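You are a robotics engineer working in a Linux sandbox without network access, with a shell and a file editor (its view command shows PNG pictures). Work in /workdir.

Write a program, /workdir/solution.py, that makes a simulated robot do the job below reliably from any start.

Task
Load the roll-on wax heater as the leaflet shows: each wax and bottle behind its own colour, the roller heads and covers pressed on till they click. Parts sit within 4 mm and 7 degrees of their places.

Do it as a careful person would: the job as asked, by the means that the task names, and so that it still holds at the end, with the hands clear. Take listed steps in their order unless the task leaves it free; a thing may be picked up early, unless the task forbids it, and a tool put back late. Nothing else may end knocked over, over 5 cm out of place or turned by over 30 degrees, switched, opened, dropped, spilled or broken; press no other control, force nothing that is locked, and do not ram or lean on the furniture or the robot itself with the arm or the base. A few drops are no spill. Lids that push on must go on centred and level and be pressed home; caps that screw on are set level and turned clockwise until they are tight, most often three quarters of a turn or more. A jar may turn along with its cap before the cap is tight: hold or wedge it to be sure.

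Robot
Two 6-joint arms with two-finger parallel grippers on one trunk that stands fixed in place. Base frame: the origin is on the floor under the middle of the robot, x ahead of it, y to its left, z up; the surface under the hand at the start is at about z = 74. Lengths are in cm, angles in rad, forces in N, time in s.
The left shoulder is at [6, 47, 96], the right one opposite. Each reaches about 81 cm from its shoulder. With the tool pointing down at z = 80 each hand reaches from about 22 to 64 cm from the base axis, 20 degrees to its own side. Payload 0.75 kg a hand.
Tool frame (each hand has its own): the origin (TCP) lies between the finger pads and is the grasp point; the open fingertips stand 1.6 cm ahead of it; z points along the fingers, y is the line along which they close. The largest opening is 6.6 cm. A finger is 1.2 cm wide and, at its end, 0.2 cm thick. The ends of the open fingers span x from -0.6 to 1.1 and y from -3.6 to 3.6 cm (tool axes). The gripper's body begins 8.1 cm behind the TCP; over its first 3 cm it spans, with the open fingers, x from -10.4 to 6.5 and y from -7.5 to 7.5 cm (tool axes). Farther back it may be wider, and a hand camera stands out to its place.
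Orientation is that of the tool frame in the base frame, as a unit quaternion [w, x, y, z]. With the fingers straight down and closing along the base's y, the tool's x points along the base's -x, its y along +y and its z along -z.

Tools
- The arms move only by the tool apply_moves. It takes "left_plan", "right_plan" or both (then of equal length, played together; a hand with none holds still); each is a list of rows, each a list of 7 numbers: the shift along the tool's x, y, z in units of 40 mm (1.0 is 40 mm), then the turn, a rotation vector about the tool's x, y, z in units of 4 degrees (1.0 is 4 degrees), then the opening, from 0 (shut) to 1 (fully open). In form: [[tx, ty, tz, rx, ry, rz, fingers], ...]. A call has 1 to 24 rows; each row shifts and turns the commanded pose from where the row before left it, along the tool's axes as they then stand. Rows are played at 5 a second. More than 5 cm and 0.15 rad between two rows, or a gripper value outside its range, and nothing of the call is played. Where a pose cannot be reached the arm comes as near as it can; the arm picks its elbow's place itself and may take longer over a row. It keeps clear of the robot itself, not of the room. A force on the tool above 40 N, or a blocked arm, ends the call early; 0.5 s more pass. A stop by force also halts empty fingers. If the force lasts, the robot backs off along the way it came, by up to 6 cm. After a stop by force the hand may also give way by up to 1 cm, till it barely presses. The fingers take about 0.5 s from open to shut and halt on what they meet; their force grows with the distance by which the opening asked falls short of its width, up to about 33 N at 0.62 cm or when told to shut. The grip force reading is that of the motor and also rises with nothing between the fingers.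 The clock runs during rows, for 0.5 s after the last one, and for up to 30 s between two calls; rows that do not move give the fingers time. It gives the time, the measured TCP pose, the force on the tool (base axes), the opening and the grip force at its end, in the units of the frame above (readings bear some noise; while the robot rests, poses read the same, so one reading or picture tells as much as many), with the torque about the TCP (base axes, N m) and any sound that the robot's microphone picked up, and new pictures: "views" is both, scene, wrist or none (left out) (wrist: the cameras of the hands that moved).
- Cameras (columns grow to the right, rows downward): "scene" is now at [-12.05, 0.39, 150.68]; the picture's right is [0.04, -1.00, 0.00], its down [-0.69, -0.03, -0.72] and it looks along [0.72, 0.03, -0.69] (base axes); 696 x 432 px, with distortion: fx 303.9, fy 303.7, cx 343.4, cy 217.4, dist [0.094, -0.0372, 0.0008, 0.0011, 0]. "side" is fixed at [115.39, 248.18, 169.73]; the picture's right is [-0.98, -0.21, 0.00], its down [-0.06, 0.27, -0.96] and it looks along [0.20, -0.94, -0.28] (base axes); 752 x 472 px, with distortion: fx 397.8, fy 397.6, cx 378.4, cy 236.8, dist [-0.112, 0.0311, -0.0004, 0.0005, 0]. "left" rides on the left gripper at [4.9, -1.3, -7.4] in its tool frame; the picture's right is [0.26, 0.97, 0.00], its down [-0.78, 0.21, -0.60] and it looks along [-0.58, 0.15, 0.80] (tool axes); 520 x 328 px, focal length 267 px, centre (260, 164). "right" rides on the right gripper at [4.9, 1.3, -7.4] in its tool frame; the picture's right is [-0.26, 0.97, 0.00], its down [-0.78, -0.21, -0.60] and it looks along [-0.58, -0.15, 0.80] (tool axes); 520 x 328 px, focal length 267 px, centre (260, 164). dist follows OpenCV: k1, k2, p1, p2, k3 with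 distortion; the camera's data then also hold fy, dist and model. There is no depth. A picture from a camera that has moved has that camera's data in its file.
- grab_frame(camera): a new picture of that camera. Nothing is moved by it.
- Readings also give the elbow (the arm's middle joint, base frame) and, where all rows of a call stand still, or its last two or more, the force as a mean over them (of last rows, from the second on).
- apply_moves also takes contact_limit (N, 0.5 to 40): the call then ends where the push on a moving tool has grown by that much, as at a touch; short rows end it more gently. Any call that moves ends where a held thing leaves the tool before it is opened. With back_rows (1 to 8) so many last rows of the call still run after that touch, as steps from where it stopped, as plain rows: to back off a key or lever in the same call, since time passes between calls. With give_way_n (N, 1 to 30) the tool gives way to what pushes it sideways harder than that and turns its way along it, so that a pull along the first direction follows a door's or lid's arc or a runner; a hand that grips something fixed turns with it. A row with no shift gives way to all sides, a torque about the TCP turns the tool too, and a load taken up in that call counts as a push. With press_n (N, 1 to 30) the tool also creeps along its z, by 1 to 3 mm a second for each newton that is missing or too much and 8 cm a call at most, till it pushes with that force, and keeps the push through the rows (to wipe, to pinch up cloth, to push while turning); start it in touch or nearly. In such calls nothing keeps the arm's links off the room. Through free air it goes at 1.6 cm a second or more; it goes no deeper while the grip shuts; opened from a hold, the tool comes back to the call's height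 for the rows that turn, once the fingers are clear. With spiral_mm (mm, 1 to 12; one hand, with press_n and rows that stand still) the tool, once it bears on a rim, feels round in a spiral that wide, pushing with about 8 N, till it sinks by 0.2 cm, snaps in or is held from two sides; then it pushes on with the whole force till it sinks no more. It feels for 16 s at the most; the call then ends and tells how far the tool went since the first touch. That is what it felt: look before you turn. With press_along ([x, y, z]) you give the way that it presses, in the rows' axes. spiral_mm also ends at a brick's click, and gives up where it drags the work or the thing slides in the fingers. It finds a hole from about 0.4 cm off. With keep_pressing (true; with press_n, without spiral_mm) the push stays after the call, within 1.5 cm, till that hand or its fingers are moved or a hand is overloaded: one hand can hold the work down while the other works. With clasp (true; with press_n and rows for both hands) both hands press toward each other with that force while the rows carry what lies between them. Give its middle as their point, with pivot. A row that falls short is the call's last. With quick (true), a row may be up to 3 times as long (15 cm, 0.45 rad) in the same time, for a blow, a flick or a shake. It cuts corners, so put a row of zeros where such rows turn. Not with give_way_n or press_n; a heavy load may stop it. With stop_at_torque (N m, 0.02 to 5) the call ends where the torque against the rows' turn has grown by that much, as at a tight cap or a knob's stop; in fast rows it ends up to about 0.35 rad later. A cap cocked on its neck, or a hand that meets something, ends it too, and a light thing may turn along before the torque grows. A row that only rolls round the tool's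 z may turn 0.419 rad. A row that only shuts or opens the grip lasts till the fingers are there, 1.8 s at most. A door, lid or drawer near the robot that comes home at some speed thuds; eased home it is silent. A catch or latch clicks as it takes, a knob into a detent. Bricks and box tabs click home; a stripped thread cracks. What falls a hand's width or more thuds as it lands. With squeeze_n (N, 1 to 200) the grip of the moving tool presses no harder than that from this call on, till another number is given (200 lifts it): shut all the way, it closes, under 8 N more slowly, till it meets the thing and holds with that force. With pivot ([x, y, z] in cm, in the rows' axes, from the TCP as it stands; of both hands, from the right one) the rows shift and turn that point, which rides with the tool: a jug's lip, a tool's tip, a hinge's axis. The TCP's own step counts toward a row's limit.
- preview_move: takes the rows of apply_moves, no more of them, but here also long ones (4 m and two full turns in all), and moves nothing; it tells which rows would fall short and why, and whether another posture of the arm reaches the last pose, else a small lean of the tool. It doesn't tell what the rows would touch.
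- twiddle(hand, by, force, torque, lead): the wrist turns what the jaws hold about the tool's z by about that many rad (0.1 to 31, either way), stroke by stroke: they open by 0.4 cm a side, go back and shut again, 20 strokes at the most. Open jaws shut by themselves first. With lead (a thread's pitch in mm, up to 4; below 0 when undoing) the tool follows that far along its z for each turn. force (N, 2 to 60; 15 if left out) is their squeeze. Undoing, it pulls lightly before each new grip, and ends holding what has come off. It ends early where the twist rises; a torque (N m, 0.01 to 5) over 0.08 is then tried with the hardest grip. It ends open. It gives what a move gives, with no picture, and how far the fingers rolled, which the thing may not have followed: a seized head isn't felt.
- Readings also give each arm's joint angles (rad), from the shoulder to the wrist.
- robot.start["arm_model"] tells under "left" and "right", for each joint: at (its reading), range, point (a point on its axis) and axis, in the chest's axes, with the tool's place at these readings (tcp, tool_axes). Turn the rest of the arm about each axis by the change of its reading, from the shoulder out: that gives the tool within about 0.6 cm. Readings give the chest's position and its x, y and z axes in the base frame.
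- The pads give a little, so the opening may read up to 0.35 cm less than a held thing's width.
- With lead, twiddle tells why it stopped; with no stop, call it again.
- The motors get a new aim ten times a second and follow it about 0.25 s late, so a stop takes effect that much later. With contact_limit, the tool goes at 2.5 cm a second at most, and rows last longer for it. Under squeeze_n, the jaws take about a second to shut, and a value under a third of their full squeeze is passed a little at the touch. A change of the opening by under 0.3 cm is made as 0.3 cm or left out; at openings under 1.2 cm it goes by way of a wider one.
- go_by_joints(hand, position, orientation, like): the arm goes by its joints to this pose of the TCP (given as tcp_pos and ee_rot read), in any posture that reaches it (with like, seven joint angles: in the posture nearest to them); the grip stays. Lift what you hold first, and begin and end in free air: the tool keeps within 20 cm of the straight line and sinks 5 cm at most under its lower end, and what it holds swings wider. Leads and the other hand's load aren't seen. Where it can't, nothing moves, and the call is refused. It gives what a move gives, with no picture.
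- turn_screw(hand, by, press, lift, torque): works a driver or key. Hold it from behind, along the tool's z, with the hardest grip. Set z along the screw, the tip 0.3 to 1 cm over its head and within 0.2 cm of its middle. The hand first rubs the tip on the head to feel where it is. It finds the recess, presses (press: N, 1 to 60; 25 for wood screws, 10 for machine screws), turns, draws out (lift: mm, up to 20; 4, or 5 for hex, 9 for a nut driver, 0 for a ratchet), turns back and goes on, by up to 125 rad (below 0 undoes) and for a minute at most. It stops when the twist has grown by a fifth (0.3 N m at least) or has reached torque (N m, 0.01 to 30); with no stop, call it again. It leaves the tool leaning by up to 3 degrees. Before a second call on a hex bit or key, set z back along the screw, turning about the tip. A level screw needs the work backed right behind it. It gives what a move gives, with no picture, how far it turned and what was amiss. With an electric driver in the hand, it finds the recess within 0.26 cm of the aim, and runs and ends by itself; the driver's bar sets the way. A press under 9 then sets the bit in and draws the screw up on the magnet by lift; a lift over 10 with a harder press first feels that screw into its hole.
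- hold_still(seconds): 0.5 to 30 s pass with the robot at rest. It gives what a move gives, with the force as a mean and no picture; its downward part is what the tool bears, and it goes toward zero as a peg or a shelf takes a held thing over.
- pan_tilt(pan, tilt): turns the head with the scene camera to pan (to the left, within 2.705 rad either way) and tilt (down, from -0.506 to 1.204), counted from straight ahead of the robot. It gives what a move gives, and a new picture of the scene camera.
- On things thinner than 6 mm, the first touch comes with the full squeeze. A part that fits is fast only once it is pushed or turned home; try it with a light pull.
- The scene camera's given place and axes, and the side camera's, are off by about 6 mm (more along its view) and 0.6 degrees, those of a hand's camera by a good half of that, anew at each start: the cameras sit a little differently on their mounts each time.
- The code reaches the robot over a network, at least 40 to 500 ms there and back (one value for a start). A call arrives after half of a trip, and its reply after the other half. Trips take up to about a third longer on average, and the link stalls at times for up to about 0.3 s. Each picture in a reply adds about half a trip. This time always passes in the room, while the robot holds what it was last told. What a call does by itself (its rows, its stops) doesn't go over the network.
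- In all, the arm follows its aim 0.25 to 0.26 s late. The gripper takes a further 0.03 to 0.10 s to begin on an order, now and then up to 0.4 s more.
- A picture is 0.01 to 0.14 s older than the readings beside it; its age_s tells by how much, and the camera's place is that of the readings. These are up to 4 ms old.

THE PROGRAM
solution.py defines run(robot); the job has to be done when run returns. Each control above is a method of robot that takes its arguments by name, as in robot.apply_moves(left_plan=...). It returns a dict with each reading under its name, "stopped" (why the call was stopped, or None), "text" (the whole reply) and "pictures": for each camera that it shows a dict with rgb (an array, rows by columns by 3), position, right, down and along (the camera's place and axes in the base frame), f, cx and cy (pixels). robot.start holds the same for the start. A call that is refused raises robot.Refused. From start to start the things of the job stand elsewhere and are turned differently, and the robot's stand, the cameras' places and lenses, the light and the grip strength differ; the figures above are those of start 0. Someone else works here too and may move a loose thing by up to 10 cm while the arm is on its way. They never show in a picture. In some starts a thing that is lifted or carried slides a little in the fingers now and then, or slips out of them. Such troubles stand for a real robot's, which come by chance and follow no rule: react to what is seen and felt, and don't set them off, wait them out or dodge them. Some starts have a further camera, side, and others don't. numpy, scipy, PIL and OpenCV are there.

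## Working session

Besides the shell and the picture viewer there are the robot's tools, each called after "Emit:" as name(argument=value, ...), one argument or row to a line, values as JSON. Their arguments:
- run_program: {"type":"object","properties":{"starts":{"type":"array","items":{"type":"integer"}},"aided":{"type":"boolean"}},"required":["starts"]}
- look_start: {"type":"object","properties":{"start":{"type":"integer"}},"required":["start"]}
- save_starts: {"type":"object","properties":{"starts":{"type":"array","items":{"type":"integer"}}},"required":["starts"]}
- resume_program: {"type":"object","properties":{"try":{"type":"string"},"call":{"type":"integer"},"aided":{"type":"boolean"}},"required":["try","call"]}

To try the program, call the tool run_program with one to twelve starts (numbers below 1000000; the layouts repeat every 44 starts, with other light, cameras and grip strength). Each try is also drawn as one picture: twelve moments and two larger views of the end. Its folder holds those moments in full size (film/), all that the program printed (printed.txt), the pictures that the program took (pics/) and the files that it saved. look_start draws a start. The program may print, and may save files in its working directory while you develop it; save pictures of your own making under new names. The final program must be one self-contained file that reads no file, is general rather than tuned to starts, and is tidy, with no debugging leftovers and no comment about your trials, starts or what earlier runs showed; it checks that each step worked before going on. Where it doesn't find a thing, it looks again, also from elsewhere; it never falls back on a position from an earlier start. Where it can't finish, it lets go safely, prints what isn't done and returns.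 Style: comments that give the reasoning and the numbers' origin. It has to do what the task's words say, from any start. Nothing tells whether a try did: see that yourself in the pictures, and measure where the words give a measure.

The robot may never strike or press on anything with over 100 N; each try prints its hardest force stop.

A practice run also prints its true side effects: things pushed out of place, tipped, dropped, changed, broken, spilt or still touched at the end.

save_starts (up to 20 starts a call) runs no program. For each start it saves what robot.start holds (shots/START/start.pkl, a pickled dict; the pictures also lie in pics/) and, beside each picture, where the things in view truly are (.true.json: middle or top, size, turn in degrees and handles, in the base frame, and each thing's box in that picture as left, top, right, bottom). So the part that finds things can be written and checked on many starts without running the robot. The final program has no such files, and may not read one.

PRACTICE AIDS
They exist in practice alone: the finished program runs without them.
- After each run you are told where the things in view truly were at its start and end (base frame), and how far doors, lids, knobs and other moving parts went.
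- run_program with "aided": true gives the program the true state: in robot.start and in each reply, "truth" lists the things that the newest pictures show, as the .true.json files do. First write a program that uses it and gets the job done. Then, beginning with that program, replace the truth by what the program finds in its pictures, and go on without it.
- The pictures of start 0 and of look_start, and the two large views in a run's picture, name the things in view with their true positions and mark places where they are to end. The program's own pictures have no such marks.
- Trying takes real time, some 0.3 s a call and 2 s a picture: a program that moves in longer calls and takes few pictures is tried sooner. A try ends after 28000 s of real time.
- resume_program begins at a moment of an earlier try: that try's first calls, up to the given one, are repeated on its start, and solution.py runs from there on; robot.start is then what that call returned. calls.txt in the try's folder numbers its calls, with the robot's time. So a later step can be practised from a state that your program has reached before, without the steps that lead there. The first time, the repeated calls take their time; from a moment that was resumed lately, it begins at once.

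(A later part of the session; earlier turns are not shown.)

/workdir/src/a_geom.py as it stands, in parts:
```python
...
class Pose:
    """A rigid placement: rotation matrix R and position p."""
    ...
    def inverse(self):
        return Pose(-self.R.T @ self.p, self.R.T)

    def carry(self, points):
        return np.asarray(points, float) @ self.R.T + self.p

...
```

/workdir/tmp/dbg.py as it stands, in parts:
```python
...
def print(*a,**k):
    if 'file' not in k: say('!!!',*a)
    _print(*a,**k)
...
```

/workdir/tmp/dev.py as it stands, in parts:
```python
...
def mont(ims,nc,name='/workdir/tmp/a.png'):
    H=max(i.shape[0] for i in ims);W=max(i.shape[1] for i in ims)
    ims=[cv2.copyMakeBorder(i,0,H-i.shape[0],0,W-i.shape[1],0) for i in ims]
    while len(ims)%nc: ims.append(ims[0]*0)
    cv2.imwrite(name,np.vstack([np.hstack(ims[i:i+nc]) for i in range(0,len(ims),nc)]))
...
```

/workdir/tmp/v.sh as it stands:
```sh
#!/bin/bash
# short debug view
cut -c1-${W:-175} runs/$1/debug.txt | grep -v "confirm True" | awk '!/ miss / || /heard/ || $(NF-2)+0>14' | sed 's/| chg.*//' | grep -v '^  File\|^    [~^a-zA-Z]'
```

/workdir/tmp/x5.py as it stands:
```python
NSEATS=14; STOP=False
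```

```bash
cd /workdir; tmp/v.sh 018_start12 | sed -n '/SEAT honey roller/,/SEAT rose cover/p' | cut -c1-170 | head -100; ls runs/018_start6 runs/018_start11 | head -30
```

```text
#257 SEAT honey roller head t 789.5 cpu 121
  plan [56.29 -33.24 74.49] ('right', 0, -10, 0)
  #266 TROUBLE the right arm stopped: stopped in row 4 (right hand): the held thing left the tool; the commanded pose is now the measured one 
!!! honey roller head: the right arm stopped: stopped in row 4 (right hand): the held thing left the tool; the commanded pose is now the measured one
#270 dock [28.59 -1.64 74.00] -91.1 [([27.5, -0.7, 75.7], -91.0)]
#281 survey [('[57.86 21.33]', 0.83), ('[51.01 21.05]', 0.82), ('[44.43 21.19]', 0.82), ('[42.86 31.40]', 0.81), ('[41.19 -43.01]', 0.78), ('[46.63 -6.41]', 0.62)] missin
  plan [46.63 -6.41 74.41] ('right', 0, -10, 0)
!!! honey roller head: the fingers missed the roller head (opening 1.2 cm)
#289 dock [28.59 -1.64 74.00] -91.1 [([27.5, -0.7, 75.7], -91.0)]
#300 survey [('[57.22 21.21]', 0.83), ('[50.94 21.02]', 0.82), ('[44.39 21.10]', 0.8), ('[42.90 31.51]', 0.8), ('[41.18 -42.95]', 0.78), ('[46.94 -6.28]', 0.65)] missing 
  plan [46.94 -6.28 74.40] ('right', 0, -10, 0)
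!!! honey roller head: the hand did not come to rest over the roller head
#309 dock [28.59 -1.64 74.00] -91.1 [([27.5, -0.7, 75.7], -91.0)]
#320 survey [('[57.04 21.08]', 0.85), ('[50.94 21.02]', 0.83), ('[44.35 21.23]', 0.81), ('[43.63 31.82]', 0.78), ('[41.24 -43.11]', 0.78), ('[46.38 -6.25]', 0.68)] missin
  plan [46.38 -6.25 74.40] ('right', 0, -10, 0)
   #332 v2 mid [-7.73 1.22 16.76] foot [-7.74 1.24 15.36] yaw -0.4 lean 0.8 sup 0.61/41 true mid [-7.52 1.27 16.10] yaw 1 tilt 128 
   #337 v1 mid [-7.95 0.56 14.34] foot [-7.95 0.56 12.94] yaw -1.0 lean 0.1 sup 0.54/25 true mid [-7.91 0.66 13.90] yaw 1 tilt 128 
      #339 r miss r[0.75 -0.27 0.41] p[0.07 0.17 1.05] F [-2.20 -6.70 14.90] w 1.97 
      #340 r miss r[0.68 -0.18 0.32] p[0.03 0.16 1.03] F [-2.70 -7.00 18.90] w 1.97 
      #341 r miss r[0.92 0.06 0.36] p[0.00 0.17 0.97] F [0.20 -0.10 24.60] w 1.97 
      #342 r miss r[0.87 0.31 0.19] p[-0.05 0.11 0.65] F [1.30 -0.20 17.70] w 1.97 
      #343 r miss r[0.80 0.56 0.11] p[0.03 0.10 0.97] F [0.10 2.20 21.40] w 1.97 
      #344 r miss r[0.87 0.31 0.19] p[0.01 0.14 0.96] F [-0.50 -0.60 26.00] w 1.97 
      #345 r miss r[0.75 0.97 -0.05] p[-0.02 0.13 0.52] F [0.80 -2.30 16.50] w 1.97 
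      #346 r miss r[0.80 0.40 0.11] p[0.04 0.17 1.00] F [0.70 1.10 23.10] w 1.97 
      #347 r miss r[0.85 0.48 0.28] p[-0.03 0.14 0.75] F [1.30 3.70 18.30] w 1.97 
      #348 r miss r[0.91 0.23 0.45] p[-0.03 0.14 0.96] F [0.80 3.90 24.80] w 1.97 
      #349 r miss r[0.94 0.56 0.29] p[-0.08 0.14 0.63] F [1.40 -0.10 17.00] w 1.97 
      #350 r miss r[0.87 0.47 0.20] p[-0.01 0.11 0.98] F [-0.10 0.80 21.20] w 1.97 
      #351 r miss r[0.93 0.23 0.29] p[-0.02 0.14 0.97] F [0.70 2.90 29.80] w 2.0 
   #355 v2 mid [-7.98 1.09 14.65] foot [-8.01 1.02 13.25] yaw -0.1 lean 3.1 sup 0.66/41 true mid [-8.11 0.76 14.50] yaw 0 tilt 126 
   #360 v2 mid [-7.83 0.61 14.28] foot [-7.84 0.64 12.88] yaw -1.3 lean 1.1 sup 0.70/40 true mid [-8.01 0.26 14.10] yaw 0 tilt 129 
      #363 r miss r[0.81 0.08 0.05] p[0.13 0.18 0.78] F [0.50 3.50 14.70] w 1.97 
      #364 r miss r[0.67 0.41 -0.05] p[-0.03 0.17 0.68] F [0.80 3.30 18.40] w 1.97 
      #365 r miss r[0.67 0.41 -0.05] p[-0.03 0.18 0.68] F [-0.50 -1.50 22.90] w 1.97 
      #366 r miss r[0.94 0.81 -0.17] p[-0.04 0.17 0.66] F [-0.20 2.30 32.20] w 1.97 
   #370 v2 mid [-8.27 0.19 13.50] foot [-8.23 0.18 12.10] yaw 0.7 lean 1.5 sup 0.59/44 true mid [-8.31 0.56 14.30] yaw 0 tilt 128 
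   #375 v2 mid [-8.16 0.91 11.84] foot [-8.16 0.90 10.44] yaw 0.0 lean 0.5 sup 0.67/49 true mid [-8.02 1.16 15.20] yaw -1 tilt 129 
   #379 v2 mid [-7.78 0.88 14.27] foot [-7.74 0.79 12.87] yaw -0.1 lean 4.0 sup 0.45/64 true mid [-7.61 0.77 17.60] yaw -3 tilt 129 
   #383 v2 mid [-7.84 0.62 14.24] foot [-7.82 0.66 12.84] yaw 0.3 lean 1.8 sup 0.43/58 true mid [-7.71 0.27 17.50] yaw -3 tilt 132 
   #387 v2 mid [-8.20 1.34 14.64] foot [-8.19 1.33 13.24] yaw -2.3 lean 0.8 sup 0.49/60 true mid [-7.91 0.56 18.00] yaw -4 tilt 131 
   #391 v2 mid [-7.94 0.48 14.18] foot [-7.93 0.55 12.78] yaw 0.1 lean 2.9 sup 0.45/59 true mid [-7.60 -0.13 17.80] yaw -2 tilt 132 
   #395 v2 mid [-8.33 1.32 14.70] foot [-8.29 1.30 13.30] yaw -2.3 lean 1.7 sup 0.46/60 true mid [-7.61 0.37 18.10] yaw -4 tilt 129 
!!! honey roller head: the roller head does not go in
  #398 TROUBLE the right arm stopped: stopped in row 7 (right hand): the force on the tool changed by as much as was asked; the commanded pose now lies on the row's line,
#400 SEAT aloe cover t 1433.7 cpu 355
  plan [44.35 21.23 74.35] ('left', 180, -18, 6)
!!! aloe cover: the right hand has no free way
#414 dock [28.58 -1.62 74.00] -91.1 [([27.5, -0.7, 75.7], -91.0)]
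   #422 v3 mid [7.96 0.25 18.45] foot [7.94 0.20 15.53] yaw -1.3 lean 1.1 sup 0.67/130 true mid [7.59 0.83 18.50] yaw -1 tilt 2 
   #430 v3 mid [7.71 1.05 13.06] foot [7.67 1.06 10.14] yaw -0.6 lean 0.8 sup 0.68/136 true mid [7.68 1.03 13.00] yaw 0 tilt 2 
   #435 v3 mid [7.84 0.74 13.03] foot [7.81 0.69 10.11] yaw 1.2 lean 1.2 sup 0.71/135 true mid [7.89 0.84 13.10] yaw 2 tilt 2 
      #438 l miss r[0.00 -0.07 -0.25] p[-0.09 0.02 -0.08] F [0.90 -0.70 14.20] w 3.68 
      #439 l miss r[0.17 -0.08 -0.33] p[-0.12 0.05 -0.10] F [-0.90 0.90 18.80] w 3.68 
      #440 l miss r[0.26 -0.18 -0.48] p[-0.13 0.03 -0.19] F [-0.60 -0.90 25.00] w 3.68 {'heard': 'snap'}
   #446 v2 mid [7.95 0.77 12.03] foot [7.97 0.68 9.10] yaw 0.4 lean 1.8 sup 0.69/119 true mid [7.99 0.84 12.20] yaw 1 tilt 0 
#446 SEAT rose cover t 1607.6 cpu 388
runs/018_start11:
debug.txt
m0052.jpg
m0057.jpg
m0066.jpg
m0078.jpg
m0083.jpg
m0092.jpg
m0106.jpg
m0111.jpg
m0115.jpg
m0119.jpg
m0128.jpg
m0140.jpg
m0145.jpg
m0161.jpg
m0173.jpg
m0178.jpg
m0210.jpg
pics
printed.txt
solution.py
state_aloe_cartridge.txt
state_aloe_hand_piece.txt
state_honey_cartridge.txt
state_honey_hand_piece.txt
state_rose_hand_piece.txt

runs/018_start6:
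debug.txt
```

```bash
cd /workdir; for s in 13 4; do echo == $s; cut -c1-200 runs/018_start$s/debug.txt | sed -n '/SEAT aloe cover/,/SEAT honey cover/p' | grep -v "confirm True" | sed 's/true mid/T/; s/ sup / /' | cut -c1-190; done
```

```text
== 13
#320 SEAT aloe cover t 866.7 cpu 166
  plan [49.13 25.86 74.30] ('left', 180, -18, 6)
      #325 l miss r[0.14 0.19 0.14] p[-0.06 -0.10 -0.40] F [-0.50 -0.10 -3.60] w 3.7 
      #327 l miss r[0.41 -0.53 -0.08] p[-0.31 0.12 -0.29] F [-0.30 -1.60 1.60] w 3.7 
   #331 v3 mid [6.48 0.09 19.38] foot [6.30 0.10 16.46] yaw -0.8 lean 3.5 0.61/165 T [6.30 0.00 19.40] yaw 0 tilt 5 | chg r[0.99 -0.51 -0.26] p[0.20 0.05 0.39]
      #332 l miss r[0.60 -0.35 -0.29] p[-0.34 0.17 -0.75] F [0.60 -2.90 1.00] w 3.7 
  #333 TROUBLE the left arm stopped: stopped in row 4 (left hand): the force on the tool changed by as much as was asked; the commanded pose now lies on the row's line, as far along as the t
!!! aloe cover: the left arm stopped: stopped in row 4 (left hand): the force on the tool changed by as much as was asked; the commanded pose now lies on the row's line, as far along as the 
      #334 l miss r[0.63 0.53 0.10] p[-0.20 -0.10 -0.10] F [-2.70 6.70 -2.50] w 3.7 
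      #335 l miss r[-0.66 0.76 -0.58] p[-0.04 -0.19 0.21] F [-0.70 -0.20 -2.00] w 3.7 
#337 dock [28.02 -0.50 74.00] -90.0 [([27.3, -0.2, 75.7], -90.0)]
      #340 l miss r[1.05 0.45 -0.19] p[-0.42 -0.07 -0.09] F [-3.10 7.90 -2.50] w 3.7 
   #344 v3 mid [7.73 0.56 19.86] foot [7.63 0.49 16.93] yaw 0.1 lean 2.4 0.69/169 T [7.60 0.80 20.00] yaw 0 tilt 3 | chg r[1.14 0.72 1.01] p[-0.50 0.21 0.21]
      #345 l miss r[1.62 0.81 -0.29] p[-0.21 -0.10 -0.89] F [3.50 -9.00 0.80] w 3.7 
      #346 l miss r[1.22 0.71 -0.27] p[-0.31 -0.03 -1.01] F [1.30 -4.30 0.90] w 3.7 
      #347 l miss r[0.81 0.57 -0.66] p[-0.39 -0.01 -0.34] F [-1.60 2.20 0.10] w 3.7 
      #348 l miss r[0.10 0.03 -0.18] p[-0.14 -0.15 0.18] F [-0.60 0.60 0.50] w 3.7 
   #352 v3 mid [7.90 0.80 13.35] foot [7.87 0.82 10.42] yaw -0.5 lean 0.8 0.70/170 T [7.80 0.70 13.40] yaw 0 tilt 1 | chg r[-0.95 -0.26 0.00] p[-0.07 0.12 0.08]
      #353 l miss r[-0.04 0.20 0.32] p[-0.15 0.09 0.01] F [0.70 -1.30 0.80] w 3.7 
   #357 v3 mid [7.81 0.43 13.40] foot [7.83 0.46 10.48] yaw 0.5 lean 0.7 0.70/172 T [7.70 0.50 13.40] yaw 1 tilt 1 | chg r[-0.16 -1.21 -0.39] p[-0.14 0.11 0.28]
      #358 l miss r[-0.05 -0.07 0.11] p[-0.11 -0.07 0.54] F [-0.60 0.60 7.70] w 3.7 
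      #359 l miss r[-0.22 -0.06 0.19] p[0.05 -0.10 0.53] F [-1.30 1.70 12.30] w 3.67 
      #360 l miss r[-0.20 -0.42 -0.01] p[0.04 -0.11 0.50] F [-2.00 3.90 16.40] w 3.67 
      #361 l miss r[-0.28 -0.36 -0.18] p[-0.04 -0.13 0.40] F [0.10 -4.20 25.60] w 3.67 
      #362 l miss r[0.05 -0.69 -0.31] p[-0.19 -0.15 0.35] F [0.10 -2.10 30.40] w 3.7 
      #363 l miss r[0.27 -0.10 -0.22] p[-0.24 -0.01 0.41] F [-2.10 4.80 -1.10] w 3.7 
   #367 v3 mid [7.98 0.41 13.12] foot [8.05 0.51 10.20] yaw 0.8 lean 2.4 0.66/162 T [8.00 0.60 13.30] yaw 0 tilt 2 | chg r[0.15 -1.51 0.28] p[-0.04 -0.16 -0.03]
      #368 l miss r[0.13 -0.05 0.35] p[0.14 0.01 0.08] F [-3.00 6.70 -1.20] w 3.7 
      #369 l miss r[0.20 0.16 -0.00] p[0.08 -0.03 -0.03] F [0.30 -1.70 0.90] w 3.7 
   #373 v3 mid [8.03 0.81 13.11] foot [7.89 0.73 10.18] yaw -0.1 lean 3.0 0.68/159 T [7.90 0.90 13.00] yaw 0 tilt 2 | chg r[1.14 -2.04 0.45] p[-0.07 0.23 0.51]
      #374 l miss r[0.17 0.04 0.19] p[0.07 0.03 -0.09] F [-0.40 0.80 0.60] w 3.7 
   #378 v3 mid [7.81 1.02 13.18] foot [7.87 1.03 10.26] yaw -0.6 lean 1.3 0.67/156 T [7.80 1.00 13.20] yaw 0 tilt 1 | chg r[-0.80 -2.76 -0.03] p[0.20 -0.01 0.14]
      #379 l miss r[0.16 0.29 0.26] p[0.13 0.03 0.10] F [0.70 0.40 0.30] w 3.7 
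      #380 l miss r[0.16 0.10 0.05] p[0.10 0.04 -0.15] F [-0.20 0.50 6.90] w 3.7 
      #381 l miss r[0.17 -0.07 -0.02] p[0.07 0.05 -0.23] F [1.50 -3.80 15.00] w 3.7 {'heard': 'snap'}
      #382 l miss r[0.25 0.03 0.13] p[0.08 0.06 0.01] F [0.30 -2.60 4.60] w 3.67 
      #383 l miss r[0.40 0.14 -0.37] p[0.05 0.10 -0.16] F [-0.70 0.10 0.60] w 5.57 
   #387 v2 mid [7.99 0.74 12.06] foot [7.97 0.82 9.13] yaw 0.4 lean 1.5 0.68/120 T [7.90 0.90 12.20] yaw 0 tilt 0 | chg r[0.14 -1.28 0.21] p[-0.00 -0.08 0.17]
#387 SEAT rose cover t 1113.3 cpu 276
  plan [55.95 26.20 74.29] ('left', 180, 0, 0)
      #392 l miss r[0.46 0.84 0.47] p[-0.10 0.15 -0.69] F [0.30 -0.50 -3.00] w 3.7 
      #394 l miss r[0.86 0.78 -0.46] p[-0.46 -0.19 -0.05] F [-2.80 6.50 -1.30] w 3.7 
   #398 v3 mid [0.42 1.20 20.07] foot [0.29 1.21 17.14] yaw 2.1 lean 2.5 0.61/161 T [0.50 1.40 20.10] yaw 0 tilt 3 | chg r[2.15 -1.59 2.15] p[-0.09 0.20 0.33]
      #399 l miss r[1.18 1.12 -0.83] p[-0.34 -0.29 -0.43] F [2.20 -6.50 0.70] w 3.7 
  #400 TROUBLE the left arm stopped: stopped in row 5 (left hand): the force on the tool changed by as much as was asked; the commanded pose now lies on the row's line, as far along as the t
!!! rose cover: the left arm stopped: stopped in row 5 (left hand): the force on the tool changed by as much as was asked; the commanded pose now lies on the row's line, as far along as the 
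      #401 l miss r[0.16 0.32 -0.02] p[-0.17 -0.05 -0.33] F [-0.10 -0.60 -2.80] w 3.7 
      #402 l miss r[-1.45 -0.06 -0.35] p[-0.11 -0.13 -0.27] F [-0.10 -0.10 -0.20] w 3.7 
#404 dock [28.01 -0.50 74.00] -90.1 [([27.3, -0.2, 75.7], -90.0)]
      #407 l miss r[-0.18 0.23 -0.38] p[-0.25 0.13 -0.14] F [-2.10 5.90 -1.00] w 3.7 
   #411 v3 mid [0.00 0.56 19.63] foot [-0.03 0.45 16.70] yaw -3.8 lean 2.4 0.61/164 T [-0.10 0.60 19.60] yaw -3 tilt 3 | chg r[2.84 -0.07 -0.77] p[-0.20 0.29 0.38]
      #412 l miss r[-0.09 0.23 0.09] p[0.05 0.15 -0.49] F [3.20 -6.30 -0.70] w 3.7 
      #413 l miss r[-0.16 -0.19 -0.22] p[-0.00 0.05 0.11] F [-0.40 -1.40 0.80] w 3.67 
      #414 l miss r[-0.33 -0.03 -0.22] p[-0.05 0.00 0.09] F [-0.40 1.90 0.00] w 3.67 
      #415 l miss r[-0.33 -0.03 -0.22] p[-0.12 -0.02 0.06] F [0.60 -1.20 1.30] w 3.67 
   #419 v3 mid [-0.11 0.50 13.30] foot [-0.07 0.48 10.38] yaw 1.5 lean 1.1 0.66/166 T [-0.20 0.60 13.20] yaw 0 tilt 1 | chg r[1.38 -0.11 2.24] p[-0.27 0.48 0.56]
      #420 l miss r[-0.02 -0.04 -0.15] p[-0.08 -0.21 -0.03] F [0.30 -0.50 0.70] w 3.67 
   #424 v3 mid [0.10 0.94 13.19] foot [0.10 0.95 10.26] yaw -1.3 lean 0.2 0.65/164 T [0.10 0.80 13.20] yaw -2 tilt 0 | chg r[2.21 -0.01 0.50] p[-0.04 0.25 0.29]
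      #425 l miss r[0.05 -0.30 0.50] p[0.15 -0.03 0.06] F [0.40 -0.40 1.00] w 3.67 
      #426 l miss r[0.21 -0.13 0.57] p[0.15 -0.00 -0.15] F [1.80 -3.10 11.50] w 3.67 
      #427 l miss r[0.37 -0.30 0.25] p[0.13 0.02 -0.16] F [-2.20 1.60 14.40] w 3.67 
      #428 l miss r[0.54 -0.29 0.41] p[0.15 0.03 -0.27] F [0.60 -0.20 17.20] w 3.67 {'heard': 'snap'}
      #429 l miss r[0.46 -0.37 0.41] p[0.15 0.03 0.01] F [0.80 -1.70 9.40] w 3.67 
      #430 l miss r[0.62 -0.21 0.40] p[0.10 0.06 -0.16] F [0.00 -0.50 1.90] w 5.57 
   #434 v2 mid [0.06 0.69 12.07] foot [-0.01 0.77 9.14] yaw 0.6 lean 1.9 0.65/122 T [0.00 0.80 12.20] yaw 0 tilt 0 | chg r[0.72 -1.11 -0.10] p[-0.17 -0.08 0.19]
#434 SEAT honey cover t 1319.3 cpu 315
== 4
#338 SEAT aloe cover t 832.0 cpu 157
  plan [41.85 32.39 74.38] ('left', 180, -18, 6)
      #345 l miss r[0.18 0.47 -0.07] p[-0.10 0.00 0.02] F [-0.20 0.50 -3.10] w 3.72 
      #347 l miss r[-0.33 -1.04 -2.01] p[-0.70 0.39 1.07] F [0.40 -1.70 0.50] w 3.72 
   #351 v3 mid [7.60 -0.02 20.88] foot [7.60 -0.11 17.96] yaw -3.7 lean 1.7 0.69/128 T [7.70 0.00 20.80] yaw -4 tilt 2 | chg r[0.46 2.64 -1.41] p[-0.30 0.13 0.03]
      #352 l miss r[0.86 -0.24 -1.73] p[-0.63 0.39 -0.56] F [3.40 -6.50 0.80] w 3.72 
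      #353 l miss r[0.52 -0.73 -1.75] p[-0.49 0.48 0.02] F [0.90 -0.80 1.40] w 3.72 
      #354 l miss r[0.37 -0.78 -2.07] p[-0.51 0.49 -0.24] F [-0.10 2.00 0.60] w 3.72 
      #355 l miss r[0.17 -0.03 -0.39] p[-0.26 0.07 0.15] F [0.00 -0.50 1.40] w 3.72 
   #359 v3 mid [8.01 0.53 13.35] foot [7.98 0.50 10.43] yaw 0.1 lean 0.9 0.70/141 T [8.10 0.60 13.40] yaw 0 tilt 1 | chg r[0.59 0.68 0.35] p[-0.03 -0.03 -0.11]
      #360 l miss r[-0.06 -0.27 -0.21] p[-0.00 -0.08 0.44] F [-0.30 1.10 6.50] w 3.7 
      #361 l miss r[0.19 0.33 -0.04] p[-0.09 -0.06 -0.20] F [-2.00 2.80 6.20] w 3.7 {'heard': 'snap'}
      #362 l miss r[0.03 0.35 0.11] p[-0.10 -0.06 -0.01] F [0.50 -0.50 10.50] w 3.7 
      #363 l miss r[0.59 0.24 -0.02] p[-0.09 0.12 -0.47] F [-0.90 2.50 0.80] w 5.61 
   #367 v2 mid [7.99 0.74 12.07] foot [8.02 0.72 9.15] yaw -0.4 lean 0.7 0.71/137 T [8.10 0.80 12.20] yaw 0 tilt 0 | chg r[-0.38 0.07 -0.26] p[0.12 -0.00 0.19]
#367 SEAT rose cover t 910.4 cpu 171
  plan [48.43 31.67 74.29] ('left', 180, 0, 0)
      #372 l miss r[0.24 0.80 -0.48] p[-0.02 -0.10 -0.31] F [0.60 -0.20 -3.10] w 3.7 
      #374 l miss r[0.07 -0.53 -1.69] p[-0.49 0.26 0.19] F [-0.30 -1.10 1.20] w 3.7 
   #378 v3 mid [-0.20 0.16 19.80] foot [-0.17 0.07 16.88] yaw -2.2 lean 1.7 0.65/135 T [-0.20 0.30 19.90] yaw -3 tilt 2 | chg r[-0.98 2.07 0.20] p[-0.19 -0.04 0.13]
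      #379 l miss r[0.61 -0.29 -1.45] p[-0.18 0.42 -0.23] F [3.10 -5.00 -0.40] w 3.7 
      #380 l miss r[0.20 -0.84 -1.64] p[-0.29 0.40 0.01] F [0.50 0.00 1.00] w 3.7 
      #381 l miss r[0.04 -0.84 -1.72] p[-0.33 0.43 0.10] F [1.30 -1.20 1.50] w 3.7 
      #382 l miss r[0.09 0.02 -0.41] p[-0.02 0.03 0.11] F [-0.30 0.70 1.00] w 3.7 
   #386 v3 mid [0.03 0.97 13.38] foot [-0.02 0.86 10.46] yaw 0.3 lean 2.3 0.61/165 T [0.00 0.80 13.50] yaw 0 tilt 2 | chg r[0.85 2.21 0.41] p[0.15 -0.02 -0.01]
      #387 l miss r[0.24 0.05 0.05] p[0.08 0.08 -0.05] F [-1.00 0.10 1.10] w 3.7 
   #391 v3 mid [-0.11 0.69 13.26] foot [-0.16 0.71 10.34] yaw -0.0 lean 1.2 0.62/164 T [-0.10 0.70 13.40] yaw 0 tilt 2 | chg r[0.58 0.43 0.62] p[-0.40 0.16 0.15]
      #392 l miss r[-0.36 -0.36 -0.58] p[0.11 0.03 0.55] F [-1.60 1.20 14.20] w 3.7 
      #393 l miss r[-0.36 -0.20 -0.58] p[0.11 0.02 0.55] F [-1.30 4.80 17.20] w 3.7 
      #394 l miss r[-0.52 -0.04 -0.59] p[0.12 0.03 0.54] F [0.10 1.70 23.50] w 3.7 
      #395 l miss r[-0.69 -0.04 -0.35] p[0.21 0.02 0.50] F [1.00 -0.10 26.50] w 3.72 
      #396 l miss r[-0.77 0.04 -0.36] p[0.25 0.02 0.45] F [2.00 -1.30 31.10] w 3.72 
      #397 l miss r[0.11 -0.21 -0.24] p[0.27 0.26 0.19] F [-0.10 2.90 -1.40] w 3.72 
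   #401 v3 mid [-0.51 1.27 12.77] foot [-0.47 1.25 9.85] yaw 0.6 lean 0.9 0.61/163 T [-0.20 1.10 13.10] yaw 0 tilt 1 | chg r[2.14 1.63 0.47] p[-0.27 -0.35 0.15]
      #402 l miss r[0.13 -0.01 -0.48] p[0.14 0.17 -0.10] F [-2.00 4.00 -0.30] w 3.72 
      #403 l miss r[0.04 -0.25 -0.48] p[0.05 0.18 -0.02] F [-0.40 -0.50 0.50] w 3.72 
   #407 v3 mid [-0.03 0.67 13.31] foot [-0.16 0.68 10.39] yaw 0.1 lean 2.5 0.52/161 T [-0.10 0.60 13.30] yaw -1 tilt 2 | chg r[2.34 0.69 0.86] p[-0.14 0.16 0.49]
      #408 l miss r[-0.10 -0.01 -0.03] p[0.09 0.13 -0.03] F [0.20 0.10 0.90] w 3.72 
   #412 v3 mid [-0.20 0.74 13.19] foot [-0.15 0.89 10.27] yaw -1.1 lean 3.0 0.65/145 T [-0.20 0.80 13.30] yaw 0 tilt 2 | chg r[-0.82 -2.43 -1.93] p[-0.03 -0.01 -0.06]
      #413 l miss r[0.20 -0.07 0.04] p[0.04 0.06 -0.11] F [0.30 -0.20 1.00] w 3.72 
   #417 v3 mid [-0.13 0.62 13.25] foot [-0.21 0.53 10.33] yaw 0.5 lean 2.2 0.64/146 T [-0.10 0.80 13.30] yaw 1 tilt 1 | chg r[1.26 2.06 -0.15] p[-0.18 0.09 0.06]
      #418 l miss r[0.24 0.05 0.26] p[-0.12 0.12 -0.19] F [-1.70 2.50 -0.10] w 3.72 
   #422 v3 mid [-0.10 0.84 13.13] foot [-0.04 0.76 10.21] yaw 0.5 lean 1.9 0.59/165 T [-0.10 0.70 13.30] yaw 2 tilt 1 | chg r[-1.39 1.47 -0.37] p[0.14 -0.14 0.05]
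      #423 l miss r[-0.06 0.04 -0.11] p[-0.06 -0.01 0.05] F [-0.40 -1.10 0.40] w 3.72 
   #427 v3 mid [-0.11 0.39 13.24] foot [-0.11 0.54 10.32] yaw 2.5 lean 3.0 0.67/138 T [-0.10 0.50 13.30] yaw 2 tilt 2 | chg r[-0.18 -3.78 2.10] p[-0.06 0.06 0.10]
      #428 l miss r[-0.05 0.15 -0.09] p[0.05 -0.04 0.03] F [-0.10 -1.50 0.70] w 3.72 
   #432 v3 mid [0.09 1.16 13.35] foot [0.11 1.07 10.42] yaw -0.7 lean 1.8 0.59/163 T [0.10 1.00 13.40] yaw -1 tilt 1 | chg r[-0.31 1.75 -1.04] p[0.28 -0.08 0.03]
!!! rose cover: the cover does not go in
      #433 l miss r[0.74 0.07 -0.30] p[0.13 -0.01 -0.41] F [0.40 -1.30 -1.80] w 3.72 
      #434 l miss r[-0.97 0.02 -1.88] p[0.98 0.68 -0.32] F [-1.60 -1.80 -1.20] w 3.72 
#436 dock [27.14 0.36 74.00] -90.8 [([28.0, 0.6, 75.7], -90.0)]
      #439 l miss r[0.24 -0.76 -2.02] p[-0.36 0.49 0.08] F [-3.10 5.00 -1.50] w 3.7 
   #443 v3 mid [-0.53 0.30 19.99] foot [-0.50 0.38 17.06] yaw -1.6 lean 1.8 0.68/134 T [-0.40 0.40 20.10] yaw -1 tilt 2 | chg r[-0.12 -0.50 0.76] p[-0.37 0.15 0.30]
      #444 l miss r[0.45 -0.85 -2.04] p[-0.38 0.46 0.02] F [-3.20 5.00 -0.90] w 3.7 
      #445 l miss r[-0.20 -0.53 -1.83] p[-0.28 0.46 0.08] F [0.60 -0.70 2.10] w 3.7 
      #446 l miss r[0.11 -1.02 -1.66] p[-0.15 0.48 0.01] F [-1.00 0.40 0.70] w 3.7 
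      #447 l miss r[0.15 -0.14 -0.27] p[0.06 0.05 0.00] F [0.30 -0.60 0.80] w 3.7 
   #451 v3 mid [-0.11 0.74 13.15] foot [-0.18 0.73 10.22] yaw 0.4 lean 1.3 0.70/131 T [0.00 0.90 13.20] yaw 0 tilt 1 | chg r[1.09 0.32 0.23] p[-0.10 0.11 -0.16]
      #452 l miss r[-0.04 0.09 -0.24] p[-0.04 0.06 -0.03] F [-0.20 0.60 2.30] w 3.7 
      #453 l miss r[0.03 0.17 -0.07] p[-0.06 0.14 -0.17] F [-1.20 2.30 7.20] w 3.7 
      #454 l miss r[0.03 0.33 -0.07] p[-0.16 0.08 -0.25] F [0.50 0.80 14.50] w 3.7 {'heard': 'snap'}
      #455 l miss r[0.11 0.25 -0.07] p[-0.19 0.06 0.01] F [-1.80 3.50 6.30] w 3.7 
      #456 l miss r[0.20 0.17 -0.23] p[-0.15 0.11 -0.33] F [0.30 0.30 1.10] w 5.61 
   #460 v2 mid [-0.03 0.73 12.06] foot [-0.04 0.74 9.14] yaw 0.8 lean 0.4 0.66/122 T [0.00 0.80 12.20] yaw 1 tilt 0 | chg r[0.21 -0.25 0.20] p[0.27 -0.07 0.19]
#460 SEAT honey cover t 1211.1 cpu 308
```

```bash
cd /workdir; ls runs/018_start12/pics | head -8; ls runs/018_start12/pics | wc -l; du -sh runs/018_start12 runs/018_start12/*.pkl runs; df -h . | tail -1; head -5 runs/018_start12/calls.txt; cat tmp/rp.py; cat tmp/res.py
```

```text
000_left.json
000_left.png
000_right.json
000_right.png
000_scene.json
000_scene.png
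000_side.json
000_side.png
438
254M	runs/018_start12
3.0G	runs
/dev/vda        252G  4.9G   77G   6% /
1 4.5 s apply_moves
2 8.3 s apply_moves
3 10.0 s pan_tilt
4 20.6 s apply_moves
5 28.6 s apply_moves
exec(open('/workdir/tmp/dev.py').read())
def replay(run,seat):
    W,log=restored(run,seat)
    t,S=eval(open(f'/workdir/runs/{run}/state_{seat}.txt').read())
    idx=[i for i,r in enumerate(log) if r.get('time')==t]
    class Replay:
        def __init__(s): s.i=idx[-1]+1 if idx else 0; s.Refused=Exception
        def __getattr__(s,n):
            def f(**k):
                while log[s.i]['call']!=n: s.i+=1
                r=log[s.i]; s.i+=1; s.last=r; return r
            return f
    W.robot=Replay()
    for h in W.hands: h.robot=W.robot
    return W,log
oldv=Hand.view
def v(h,r=None):
    h.lastview=oldv(h,r); return h.lastview
Hand.view=v
def f2(v): return '['+' '.join('%.2f'%x for x in np.ravel(v))+']'
def tw(t): return 'r'+f2(np.degrees(t[:3]))+' p'+f2(t[3:])
def seat_of(W,name): return [x for x in W.seats if x.name==name.replace('_',' ')][0]
# usage: res.py run_dir seat_name [extra lines]  -> writes tmp/x5.py and tells the call to resume from
import sys,re
t,S=eval(open(f'/workdir/runs/{sys.argv[1]}/state_{sys.argv[2]}.txt').read())
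open('/workdir/tmp/x5.py','w').write(f'STATE={S!r}\n'+'\n'.join(sys.argv[3:])+'\n')
print([l for l in open(f'/workdir/runs/{sys.argv[1]}/calls.txt') if abs(float(l.split()[1])-t)<.06][-1:],t)
```

```bash
cd /workdir; cat tmp/dev.py; cat > tmp/t40.py <<'E'
import pickle,sys,numpy as np
for run in sys.argv[1:]:
    log=pickle.load(open(f'runs/{run}/log.pkl','rb'))
    for i,r in enumerate(log):
        if r.get('stopped') and 'left the tool' in r['stopped']:
            for j in range(i-4,i+2):
                q=log[j]; h='left' if 'left_plan' in q['args'] else 'right'
                print(run,j+1,q['time'],q['call'],h,len(q['args'].get(h+'_plan',[])),q[h+'_tcp_pos'],q[h+'_opening'],q[h+'_gripper_force'],q[h+'_force'],q.get('heard'),(q['stopped'] or '')[:30])
            print(r['text'][:200])
    # moved things
    last={}
    for i,r in enumerate(log):
        for t in r.get('truth') or []:
            pass
E
python3 tmp/t40.py 018_start1 018_start4 018_start12 017_start4
```

```text
import pickle,json,sys,time,glob
for f in ('a_geom','b_shapes','b_parts','c_view','c_seek','d_arm','e_eye','f_table','g_survey','h_dock','i_load','j_job','spy'): exec(open(f'/workdir/{"tmp" if f=="spy" else "src"}/{f}.py').read())
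def tool(r,h):
    q=r[h+'_ee_rot']; return Pose(r[h+'_tcp_pos'],Rotation.from_quat([*q[1:],q[0]]).as_matrix())
def draw(view,bodies,sc=3,crop=None,flip=True,text='',gamma=.8,screens=()):
    im=cv2.resize((255*(view.rgb[:,:,::-1]/255.)**gamma).astype('u1'),None,fx=sc,fy=sc,interpolation=cv2.INTER_CUBIC)
    for b in bodies:
        t=Trace(view,b,[*bodies,*screens])
        if not len(t): continue
        t.search(3); w=t.misfit(.7)[2]
        for p,a,k in zip(t.pixels,t.along,w):
            p=(p+.5)*sc-.5
            cv2.line(im,tuple(((p-a*2)*8).astype(int)),tuple(((p+a*2)*8).astype(int)),(0,255,255) if k>.5 else (0,0,255),1,cv2.LINE_AA,3)
    if flip: im=im[::-1,::-1]
    if crop: x,y,w,h=[int(c*sc) for c in crop]; im=im[y:y+h,x:x+w]
    im=np.ascontiguousarray(im); cv2.putText(im,text,(5,20),0,.6,(0,255,255),1)
    return im
def mont(ims,nc,name='/workdir/tmp/a.png'):
    H=max(i.shape[0] for i in ims);W=max(i.shape[1] for i in ims)
    ims=[cv2.copyMakeBorder(i,0,H-i.shape[0],0,W-i.shape[1],0) for i in ims]
    while len(ims)%nc: ims.append(ims[0]*0)
    cv2.imwrite(name,np.vstack([np.hstack(ims[i:i+nc]) for i in range(0,len(ims),nc)]))
def truth_of(s):
    T={}
    for f in glob.glob(f'/workdir/shots/{s}/pics/*.true.json'):
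        for t in json.load(open(f))['things']: T[(t['name'],tuple(t['centre']))]=t
    return list(T.values())
class Dummy:
    def __init__(s,start): s.start=start
def sweep_views(s,run='008'):
    st=pickle.load(open(f'/workdir/shots/{s}/start.pkl','rb')); rob=Dummy(st)
    H={n:Hand(rob,n) for n in ('left','right')}
    for n,h in H.items(): h.calibrate(st['pictures'][n])
    V=[];T={}
    for r in pickle.load(open(f'/workdir/runs/{run}_start{s}/log.pkl','rb')):
        for n in r.get('pictures',{}):
            H[n].note(r); V.append(H[n].view(r))
            for t in r.get('truth',[]): T[(t['name'],tuple(np.round(t['centre'][:2],0)))]=t
    return H,V,list(T.values())
def true_bodies(T):
    B=[]
    for t in T:
        if shape_of(t['name']):
            b=Body(shape_of(t['name']),standing(*t['centre'][:2],t['foot_top_z'][0],t['yaw'])); b.name=t['name']; B.append(b)
    return B
def restored(run,seat):
    src=open('/workdir/tmp/dbg.py').read(); a=src.index('def restore('); b=src.index('STATE=None')
    g=dict(globals(),JOB=globals().get('Job',Loader)); exec(src[a:b],g)
    t,S=eval(open(f'/workdir/runs/{run}/state_{seat}.txt').read())
    log=pickle.load(open(f'/workdir/runs/{run}/log.pkl','rb'))
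    st=pickle.load(open('/workdir/shots/0/start.pkl','rb'))
    r=[r for r in log if r.get('time')==t][-1]
    return g['restore'](Dummy(dict(st,**{k:v for k,v in r.items() if k!='pictures'})),S),log
018_start1 27 156.0 apply_moves right 4 [48.86, -5.3, 78.12] 6.6 0.0 [-0.2, 1.4, 2.1] None 
018_start1 28 157.6 apply_moves right 3 [48.91, -5.34, 78.02] 4.91 33.6 [-3.4, -2.2, 6.0] None 
018_start1 29 163.3 apply_moves right 24 [39.81, -6.48, 77.78] 5.03 32.8 [-1.3, -1.0, -13.6] None 
018_start1 30 168.9 apply_moves right 24 [41.2, -5.81, 78.9] 4.98 33.3 [-2.9, -5.6, -8.5] None 
018_start1 31 171.0 apply_moves right 24 [41.99, -5.91, 80.02] 0.0 25.7 [0.3, 0.5, 0.3] None stopped in row 4 (right hand):
018_start1 32 172.8 apply_moves right 3 [41.99, -5.91, 80.02] 6.56 0.0 [1.1, 0.3, 0.0] None 
time: 171.0
left_tcp_pos: [23.65, 51.81, 99.87]
left_ee_rot: [0.01, -0.014, 1.0, 0.013]
left_force: [0.6, 0.5, 0.3]
left_ft_torque: [0.01, 0.02, 0.03]
left_opening: 6.6
left_gripper_force: 0.0
left_jo
018_start4 26 123.2 apply_moves left 3 [45.59, 1.19, 81.86] 6.6 0.0 [0.2, 0.0, 1.7] None 
018_start4 27 125.2 apply_moves left 6 [45.44, 1.72, 79.19] 6.6 0.0 [2.0, -2.2, 0.3] None 
018_start4 28 126.3 apply_moves left 3 [45.57, 1.49, 77.99] 6.6 0.1 [0.7, -0.8, 1.3] None 
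018_start4 29 127.9 apply_moves left 3 [45.4, 1.61, 77.77] 5.06 29.1 [-5.4, 6.2, 4.0] None 
018_start4 30 133.9 apply_moves left 24 [41.66, 6.17, 78.38] 0.9 29.4 [-0.8, -0.8, 1.5] None stopped in row 24 (left hand):
018_start4 31 135.5 apply_moves left 3 [41.66, 6.17, 78.38] 6.56 0.1 [-0.7, 0.4, -0.3] None 
time: 133.9
left_tcp_pos: [41.66, 6.17, 78.38]
left_ee_rot: [0.016, -0.004, 0.998, -0.063]
left_force: [-0.8, -0.8, 1.5]
left_ft_torque: [0.04, 0.06, 0.29]
left_opening: 0.9
left_gripper_force: 29.4
l
018_start12 262 810.2 apply_moves right 3 [56.32, -33.02, 76.6] 2.32 28.9 [-1.0, -0.2, 4.2] None 
018_start12 263 812.2 apply_moves right 5 [56.04, -33.09, 79.57] 2.32 28.9 [-0.6, 0.3, -2.8] None 
018_start12 264 814.2 apply_moves left 4 [18.65, 16.04, 94.45] 6.61 0.1 [1.2, -3.1, 0.6] None 
018_start12 265 820.9 apply_moves right 24 [39.67, -6.64, 92.39] 2.32 28.8 [4.2, 5.0, -0.7] None 
018_start12 266 823.5 apply_moves right 13 [35.32, -1.48, 93.62] 0.0 22.1 [0.9, 1.9, 0.8] thud stopped in row 4 (right hand):
018_start12 267 825.5 apply_moves right 3 [35.24, -1.49, 93.61] 6.58 0.1 [-0.2, -0.7, 0.7] None 
time: 823.5
left_tcp_pos: [18.64, 16.09, 94.44]
left_ee_rot: [0.182, 0.431, 0.878, -0.099]
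left_force: [-0.1, -2.0, 2.0]
left_ft_torque: [0.1, 0.03, 0.02]
left_opening: 6.61
left_gripper_force: 0.1
le
017_start4 26 113.6 apply_moves left 3 [45.37, 1.8, 82.6] 6.6 0.1 [-0.3, -0.6, 2.2] None 
017_start4 27 115.4 apply_moves left 5 [45.33, 2.0, 80.66] 6.6 0.0 [-0.1, 0.4, 1.1] None 
017_start4 28 116.7 apply_moves left 4 [45.14, 2.15, 77.94] 6.6 0.1 [1.4, -1.9, 0.8] None 
017_start4 29 118.4 apply_moves left 3 [45.29, 2.14, 78.03] 5.04 29.1 [3.2, -4.0, 4.4] None 
017_start4 30 123.8 apply_moves left 24 [41.64, 6.44, 78.99] 0.0 15.9 [1.5, -0.1, 0.2] None stopped in row 23 (left hand):
017_start4 31 125.5 apply_moves left 3 [41.66, 6.66, 78.86] 6.56 0.1 [1.2, -1.2, -0.7] None 
time: 123.8
left_tcp_pos: [41.64, 6.44, 78.99]
left_ee_rot: [0.013, -0.045, 0.997, -0.058]
left_force: [1.5, -0.1, 0.2]
left_ft_torque: [-0.07, -0.02, 0.01]
left_opening: 0.0
left_gripper_force: 15.9
```

```bash
cd /workdir; cat > tmp/t41.py <<'E'
import pickle,sys,numpy as np
for run in sys.argv[1:]:
    try: log=pickle.load(open(f'runs/{run}/log.pkl','rb'))
    except Exception as e: continue
    seen=[]
    for i,r in enumerate(log):
        for t in r.get('truth') or []:
            c=np.array(t['centre'])
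            if 'tray' in t['name'] or 'dock' in t['name'] or c[0]<36 or t['foot_top_z'][0]>74.7: continue
            for s in seen:
                if s[0]==t['name'] and np.linalg.norm(s[1]-c)<0.5: s[3]=i; break
            else: seen.append([t['name'],c,i,i,t['yaw']])
    print(run,len(seen),[(s[0][:12],s[1].tolist(),s[2],s[3]) for s in seen if s[2]>26])
    if run=='018_start1':
        for s in seen:
            if 'cover' in s[0]: print(s)
E
python3 tmp/t41.py 018_start{1,2,4,5,7,8,9,10,12,13} 017_start{1,2,3,4,5,6}; python3 - <<'E'
import pickle
log=pickle.load(open('/workdir/runs/018_start1/log.pkl','rb'))
print(log[5]['truth'][0] if log[5].get('truth') else None)
for i,r in enumerate(log[:60]):
    c=[(t['centre'],t['yaw']) for t in r.get('truth') or [] if 'cover' in t['name'] and t['centre'][0]<47]
    if 'left_tcp_pos' in r and r.get('pictures'): print(i+1,r['time'],r['left_tcp_pos'],c)
E
```

```text
018_start1 18 [('heater cover', [44.6, 25.0, 77.4], 48, 484), ('wax hand pie', [55.9, 32.0, 78.9], 78, 79), ('wax hand pie', [62.8, 31.7, 78.9], 103, 104), ('rose wax car', [64.2, -44.0, 79.8], 198, 199)]
['heater cover', array([42.5, 21.6, 77.4]), 0, 47, -88.0]
['heater cover', array([49.4, 21.4, 77.4]), 0, 484, -93.0]
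['heater cover', array([56.3, 21.2, 77.4]), 0, 307, -98.0]
['heater cover', array([44.6, 25. , 77.4]), 48, 484, -91.0]
018_start2 18 [('heater cover', [45.8, 31.1, 77.4], 40, 328), ('wax hand pie', [59.4, 37.0, 78.9], 71, 72), ('wax hand pie', [65.2, 36.7, 79.0], 99, 100), ('rose wax car', [65.8, -38.6, 79.8], 208, 209)]
018_start4 17 [('intake cover', [46.5, 34.0, 56.2], 40, 40), ('rose wax car', [63.2, -33.5, 79.9], 230, 231), ('heater cover', [41.3, 32.7, 77.5], 343, 343)]
018_start5 20 [('wax hand pie', [67.1, 37.1, 79.1], 93, 94), ('rose wax car', [66.5, -39.1, 79.8], 194, 195), ('heater cover', [47.8, 26.3, 77.5], 548, 548), ('heater cover', [48.3, 26.3, 78.0], 579, 579), ('heater cover', [48.3, 25.7, 77.4], 580, 585)]
018_start7 16 [('rose wax car', [63.5, -34.1, 79.9], 208, 209)]
018_start8 16 [('wax hand pie', [54.9, 36.7, 78.9], 65, 66), ('rose wax car', [64.3, -39.0, 79.8], 183, 184)]
018_start9 19 [('wax hand pie', [57.4, 41.7, 78.9], 70, 71), ('wax hand pie', [64.1, 41.7, 78.9], 96, 97), ('rose wax car', [63.6, -34.0, 79.9], 195, 196), ('heater cover', [43.7, 30.9, 77.6], 302, 302)]
018_start10 19 [('wax hand pie', [59.2, 41.9, 78.9], 66, 67), ('wax hand pie', [66.1, 42.0, 78.9], 104, 105), ('honey wax ca', [62.2, -34.1, 79.8], 162, 163), ('rose wax car', [67.1, -33.8, 79.9], 226, 227)]
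018_start12 21 [('wax hand pie', [57.5, 31.7, 78.9], 56, 57), ('wax hand pie', [64.4, 31.7, 78.9], 81, 82), ('roller head', [46.0, -5.6, 75.2], 265, 324), ('roller head', [46.1, -6.1, 75.3], 325, 325), ('roller head', [45.6, -6.6, 75.1], 398, 599), ('heater cover', [43.7, 21.0, 77.6], 403, 404)]
018_start13 19 [('wax hand pie', [62.3, 36.7, 78.9], 75, 76), ('wax hand pie', [68.1, 36.6, 79.1], 101, 102), ('honey wax ca', [62.4, -39.1, 79.8], 158, 159), ('rose wax car', [67.3, -39.1, 79.9], 200, 201), ('heater cover', [62.4, 26.1, 77.6], 439, 440)]
017_start1 14 []
017_start2 15 [('wax hand pie', [65.2, 36.6, 79.1], 97, 98)]
017_start3 15 [('rose wax car', [63.7, -39.0, 79.8], 180, 181)]
017_start4 14 []
017_start5 18 [('wax hand pie', [67.1, 37.1, 79.1], 92, 93), ('rose wax car', [67.8, -39.3, 79.8], 199, 199), ('rose wax car', [67.3, -39.2, 79.9], 200, 200)]
017_start6 15 []
{'name': 'wax heater dock', 'centre': [49.6, -5.2, 75.7], 'size': [34.5, 9.8, 3.4], 'yaw': 80.0, 'tilt': 0, 'foot_top_z': [74.0, 77.4]}
3 9.4 [23.94, 51.84, 100.17] [([42.5, 21.6, 77.4], -88.0)]
4 19.3 [42.21, 11.38, 99.84] [([42.5, 21.6, 77.4], -88.0)]
5 24.4 [45.42, 21.76, 99.11] [([42.5, 21.6, 77.4], -88.0)]
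6 31.5 [45.38, 34.74, 99.19] [([42.5, 21.6, 77.4], -88.0)]
7 41.2 [45.61, 47.74, 99.08] [([42.5, 21.6, 77.4], -88.0)]
9 57.6 [23.85, 51.95, 99.6] [([42.5, 21.6, 77.4], -88.0)]
10 62.8 [23.8, 51.94, 99.57] [([42.5, 21.6, 77.4], -88.0)]
11 68.4 [23.74, 51.94, 99.56] [([42.5, 21.6, 77.4], -88.0)]
12 75.0 [23.72, 51.94, 99.56] [([42.5, 21.6, 77.4], -88.0)]
14 86.3 [45.24, 14.86, 99.64] [([42.5, 21.6, 77.4], -88.0)]
15 92.5 [48.58, 25.45, 99.2] [([42.5, 21.6, 77.4], -88.0)]
16 100.1 [48.45, 38.46, 99.22] [([42.5, 21.6, 77.4], -88.0)]
17 106.9 [48.43, 51.44, 98.72] [([42.5, 21.6, 77.4], -88.0)]
19 121.1 [23.81, 51.84, 99.9] [([42.5, 21.6, 77.4], -88.0)]
20 126.0 [23.76, 51.83, 99.87] [([42.5, 21.6, 77.4], -88.0)]
21 131.1 [23.74, 51.84, 99.86] [([42.5, 21.6, 77.4], -88.0)]
22 137.4 [23.71, 51.83, 99.85] [([42.5, 21.6, 77.4], -88.0)]
24 149.2 [23.67, 51.81, 99.86] [([42.5, 21.6, 77.4], -88.0)]
25 152.2 [23.66, 51.81, 99.86] [([42.5, 21.6, 77.4], -88.0)]
35 180.7 [23.64, 51.81, 99.88] [([42.5, 21.6, 77.4], -88.0)]
36 192.0 [23.64, 51.81, 99.88] [([42.5, 21.6, 77.4], -88.0)]
37 195.6 [23.64, 51.81, 99.89] [([42.5, 21.6, 77.4], -88.0)]
47 221.6 [23.64, 51.81, 99.89] [([42.5, 21.6, 77.4], -88.0)]
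48 231.9 [27.25, 10.04, 82.7] [([42.5, 21.6, 77.4], -88.0)]
49 236.0 [49.23, 30.61, 88.99] [([44.6, 25.0, 77.4], -91.0)]
50 240.3 [49.5, 31.77, 85.79] [([44.6, 25.0, 77.4], -91.0)]
59 268.5 [28.06, 8.02, 86.24] [([44.6, 25.0, 77.4], -91.0)]
```

```bash
cd /workdir; cat > tmp/t42.py <<'E'
exec(open('/workdir/tmp/dev.py').read())
run=sys.argv[1]; want=[int(x) for x in sys.argv[2:]]
S=pickle.load(open(f'runs/{run}/shots.pkl','rb'))
ims=[]
for n,views,bodies,screens in S:
    if n in want:
        for rgb,fr,mo,f,c,free in views:
            cam=Pose(*fr)*Pose(*mo); P=Pose(*bodies[0][2]); m=cam.inverse().carry(P.carry((0,0,3)))
            px=m[:2]/m[2]*f+c; half=int(5.0/m[2]*f[0])
            im=cv2.getRectSubPix(np.ascontiguousarray(rgb[:,:,::-1]),(2*half,2*half),tuple(map(float,px)))
            ims.append(cv2.resize((255*(im/255.)**.8).astype('u1'),(520,520),interpolation=cv2.INTER_CUBIC)[::-1,::-1])
mont(ims,3)
E
python3 tmp/t42.py 018_start4 412 427 && echo ok
```

```text
ok
```

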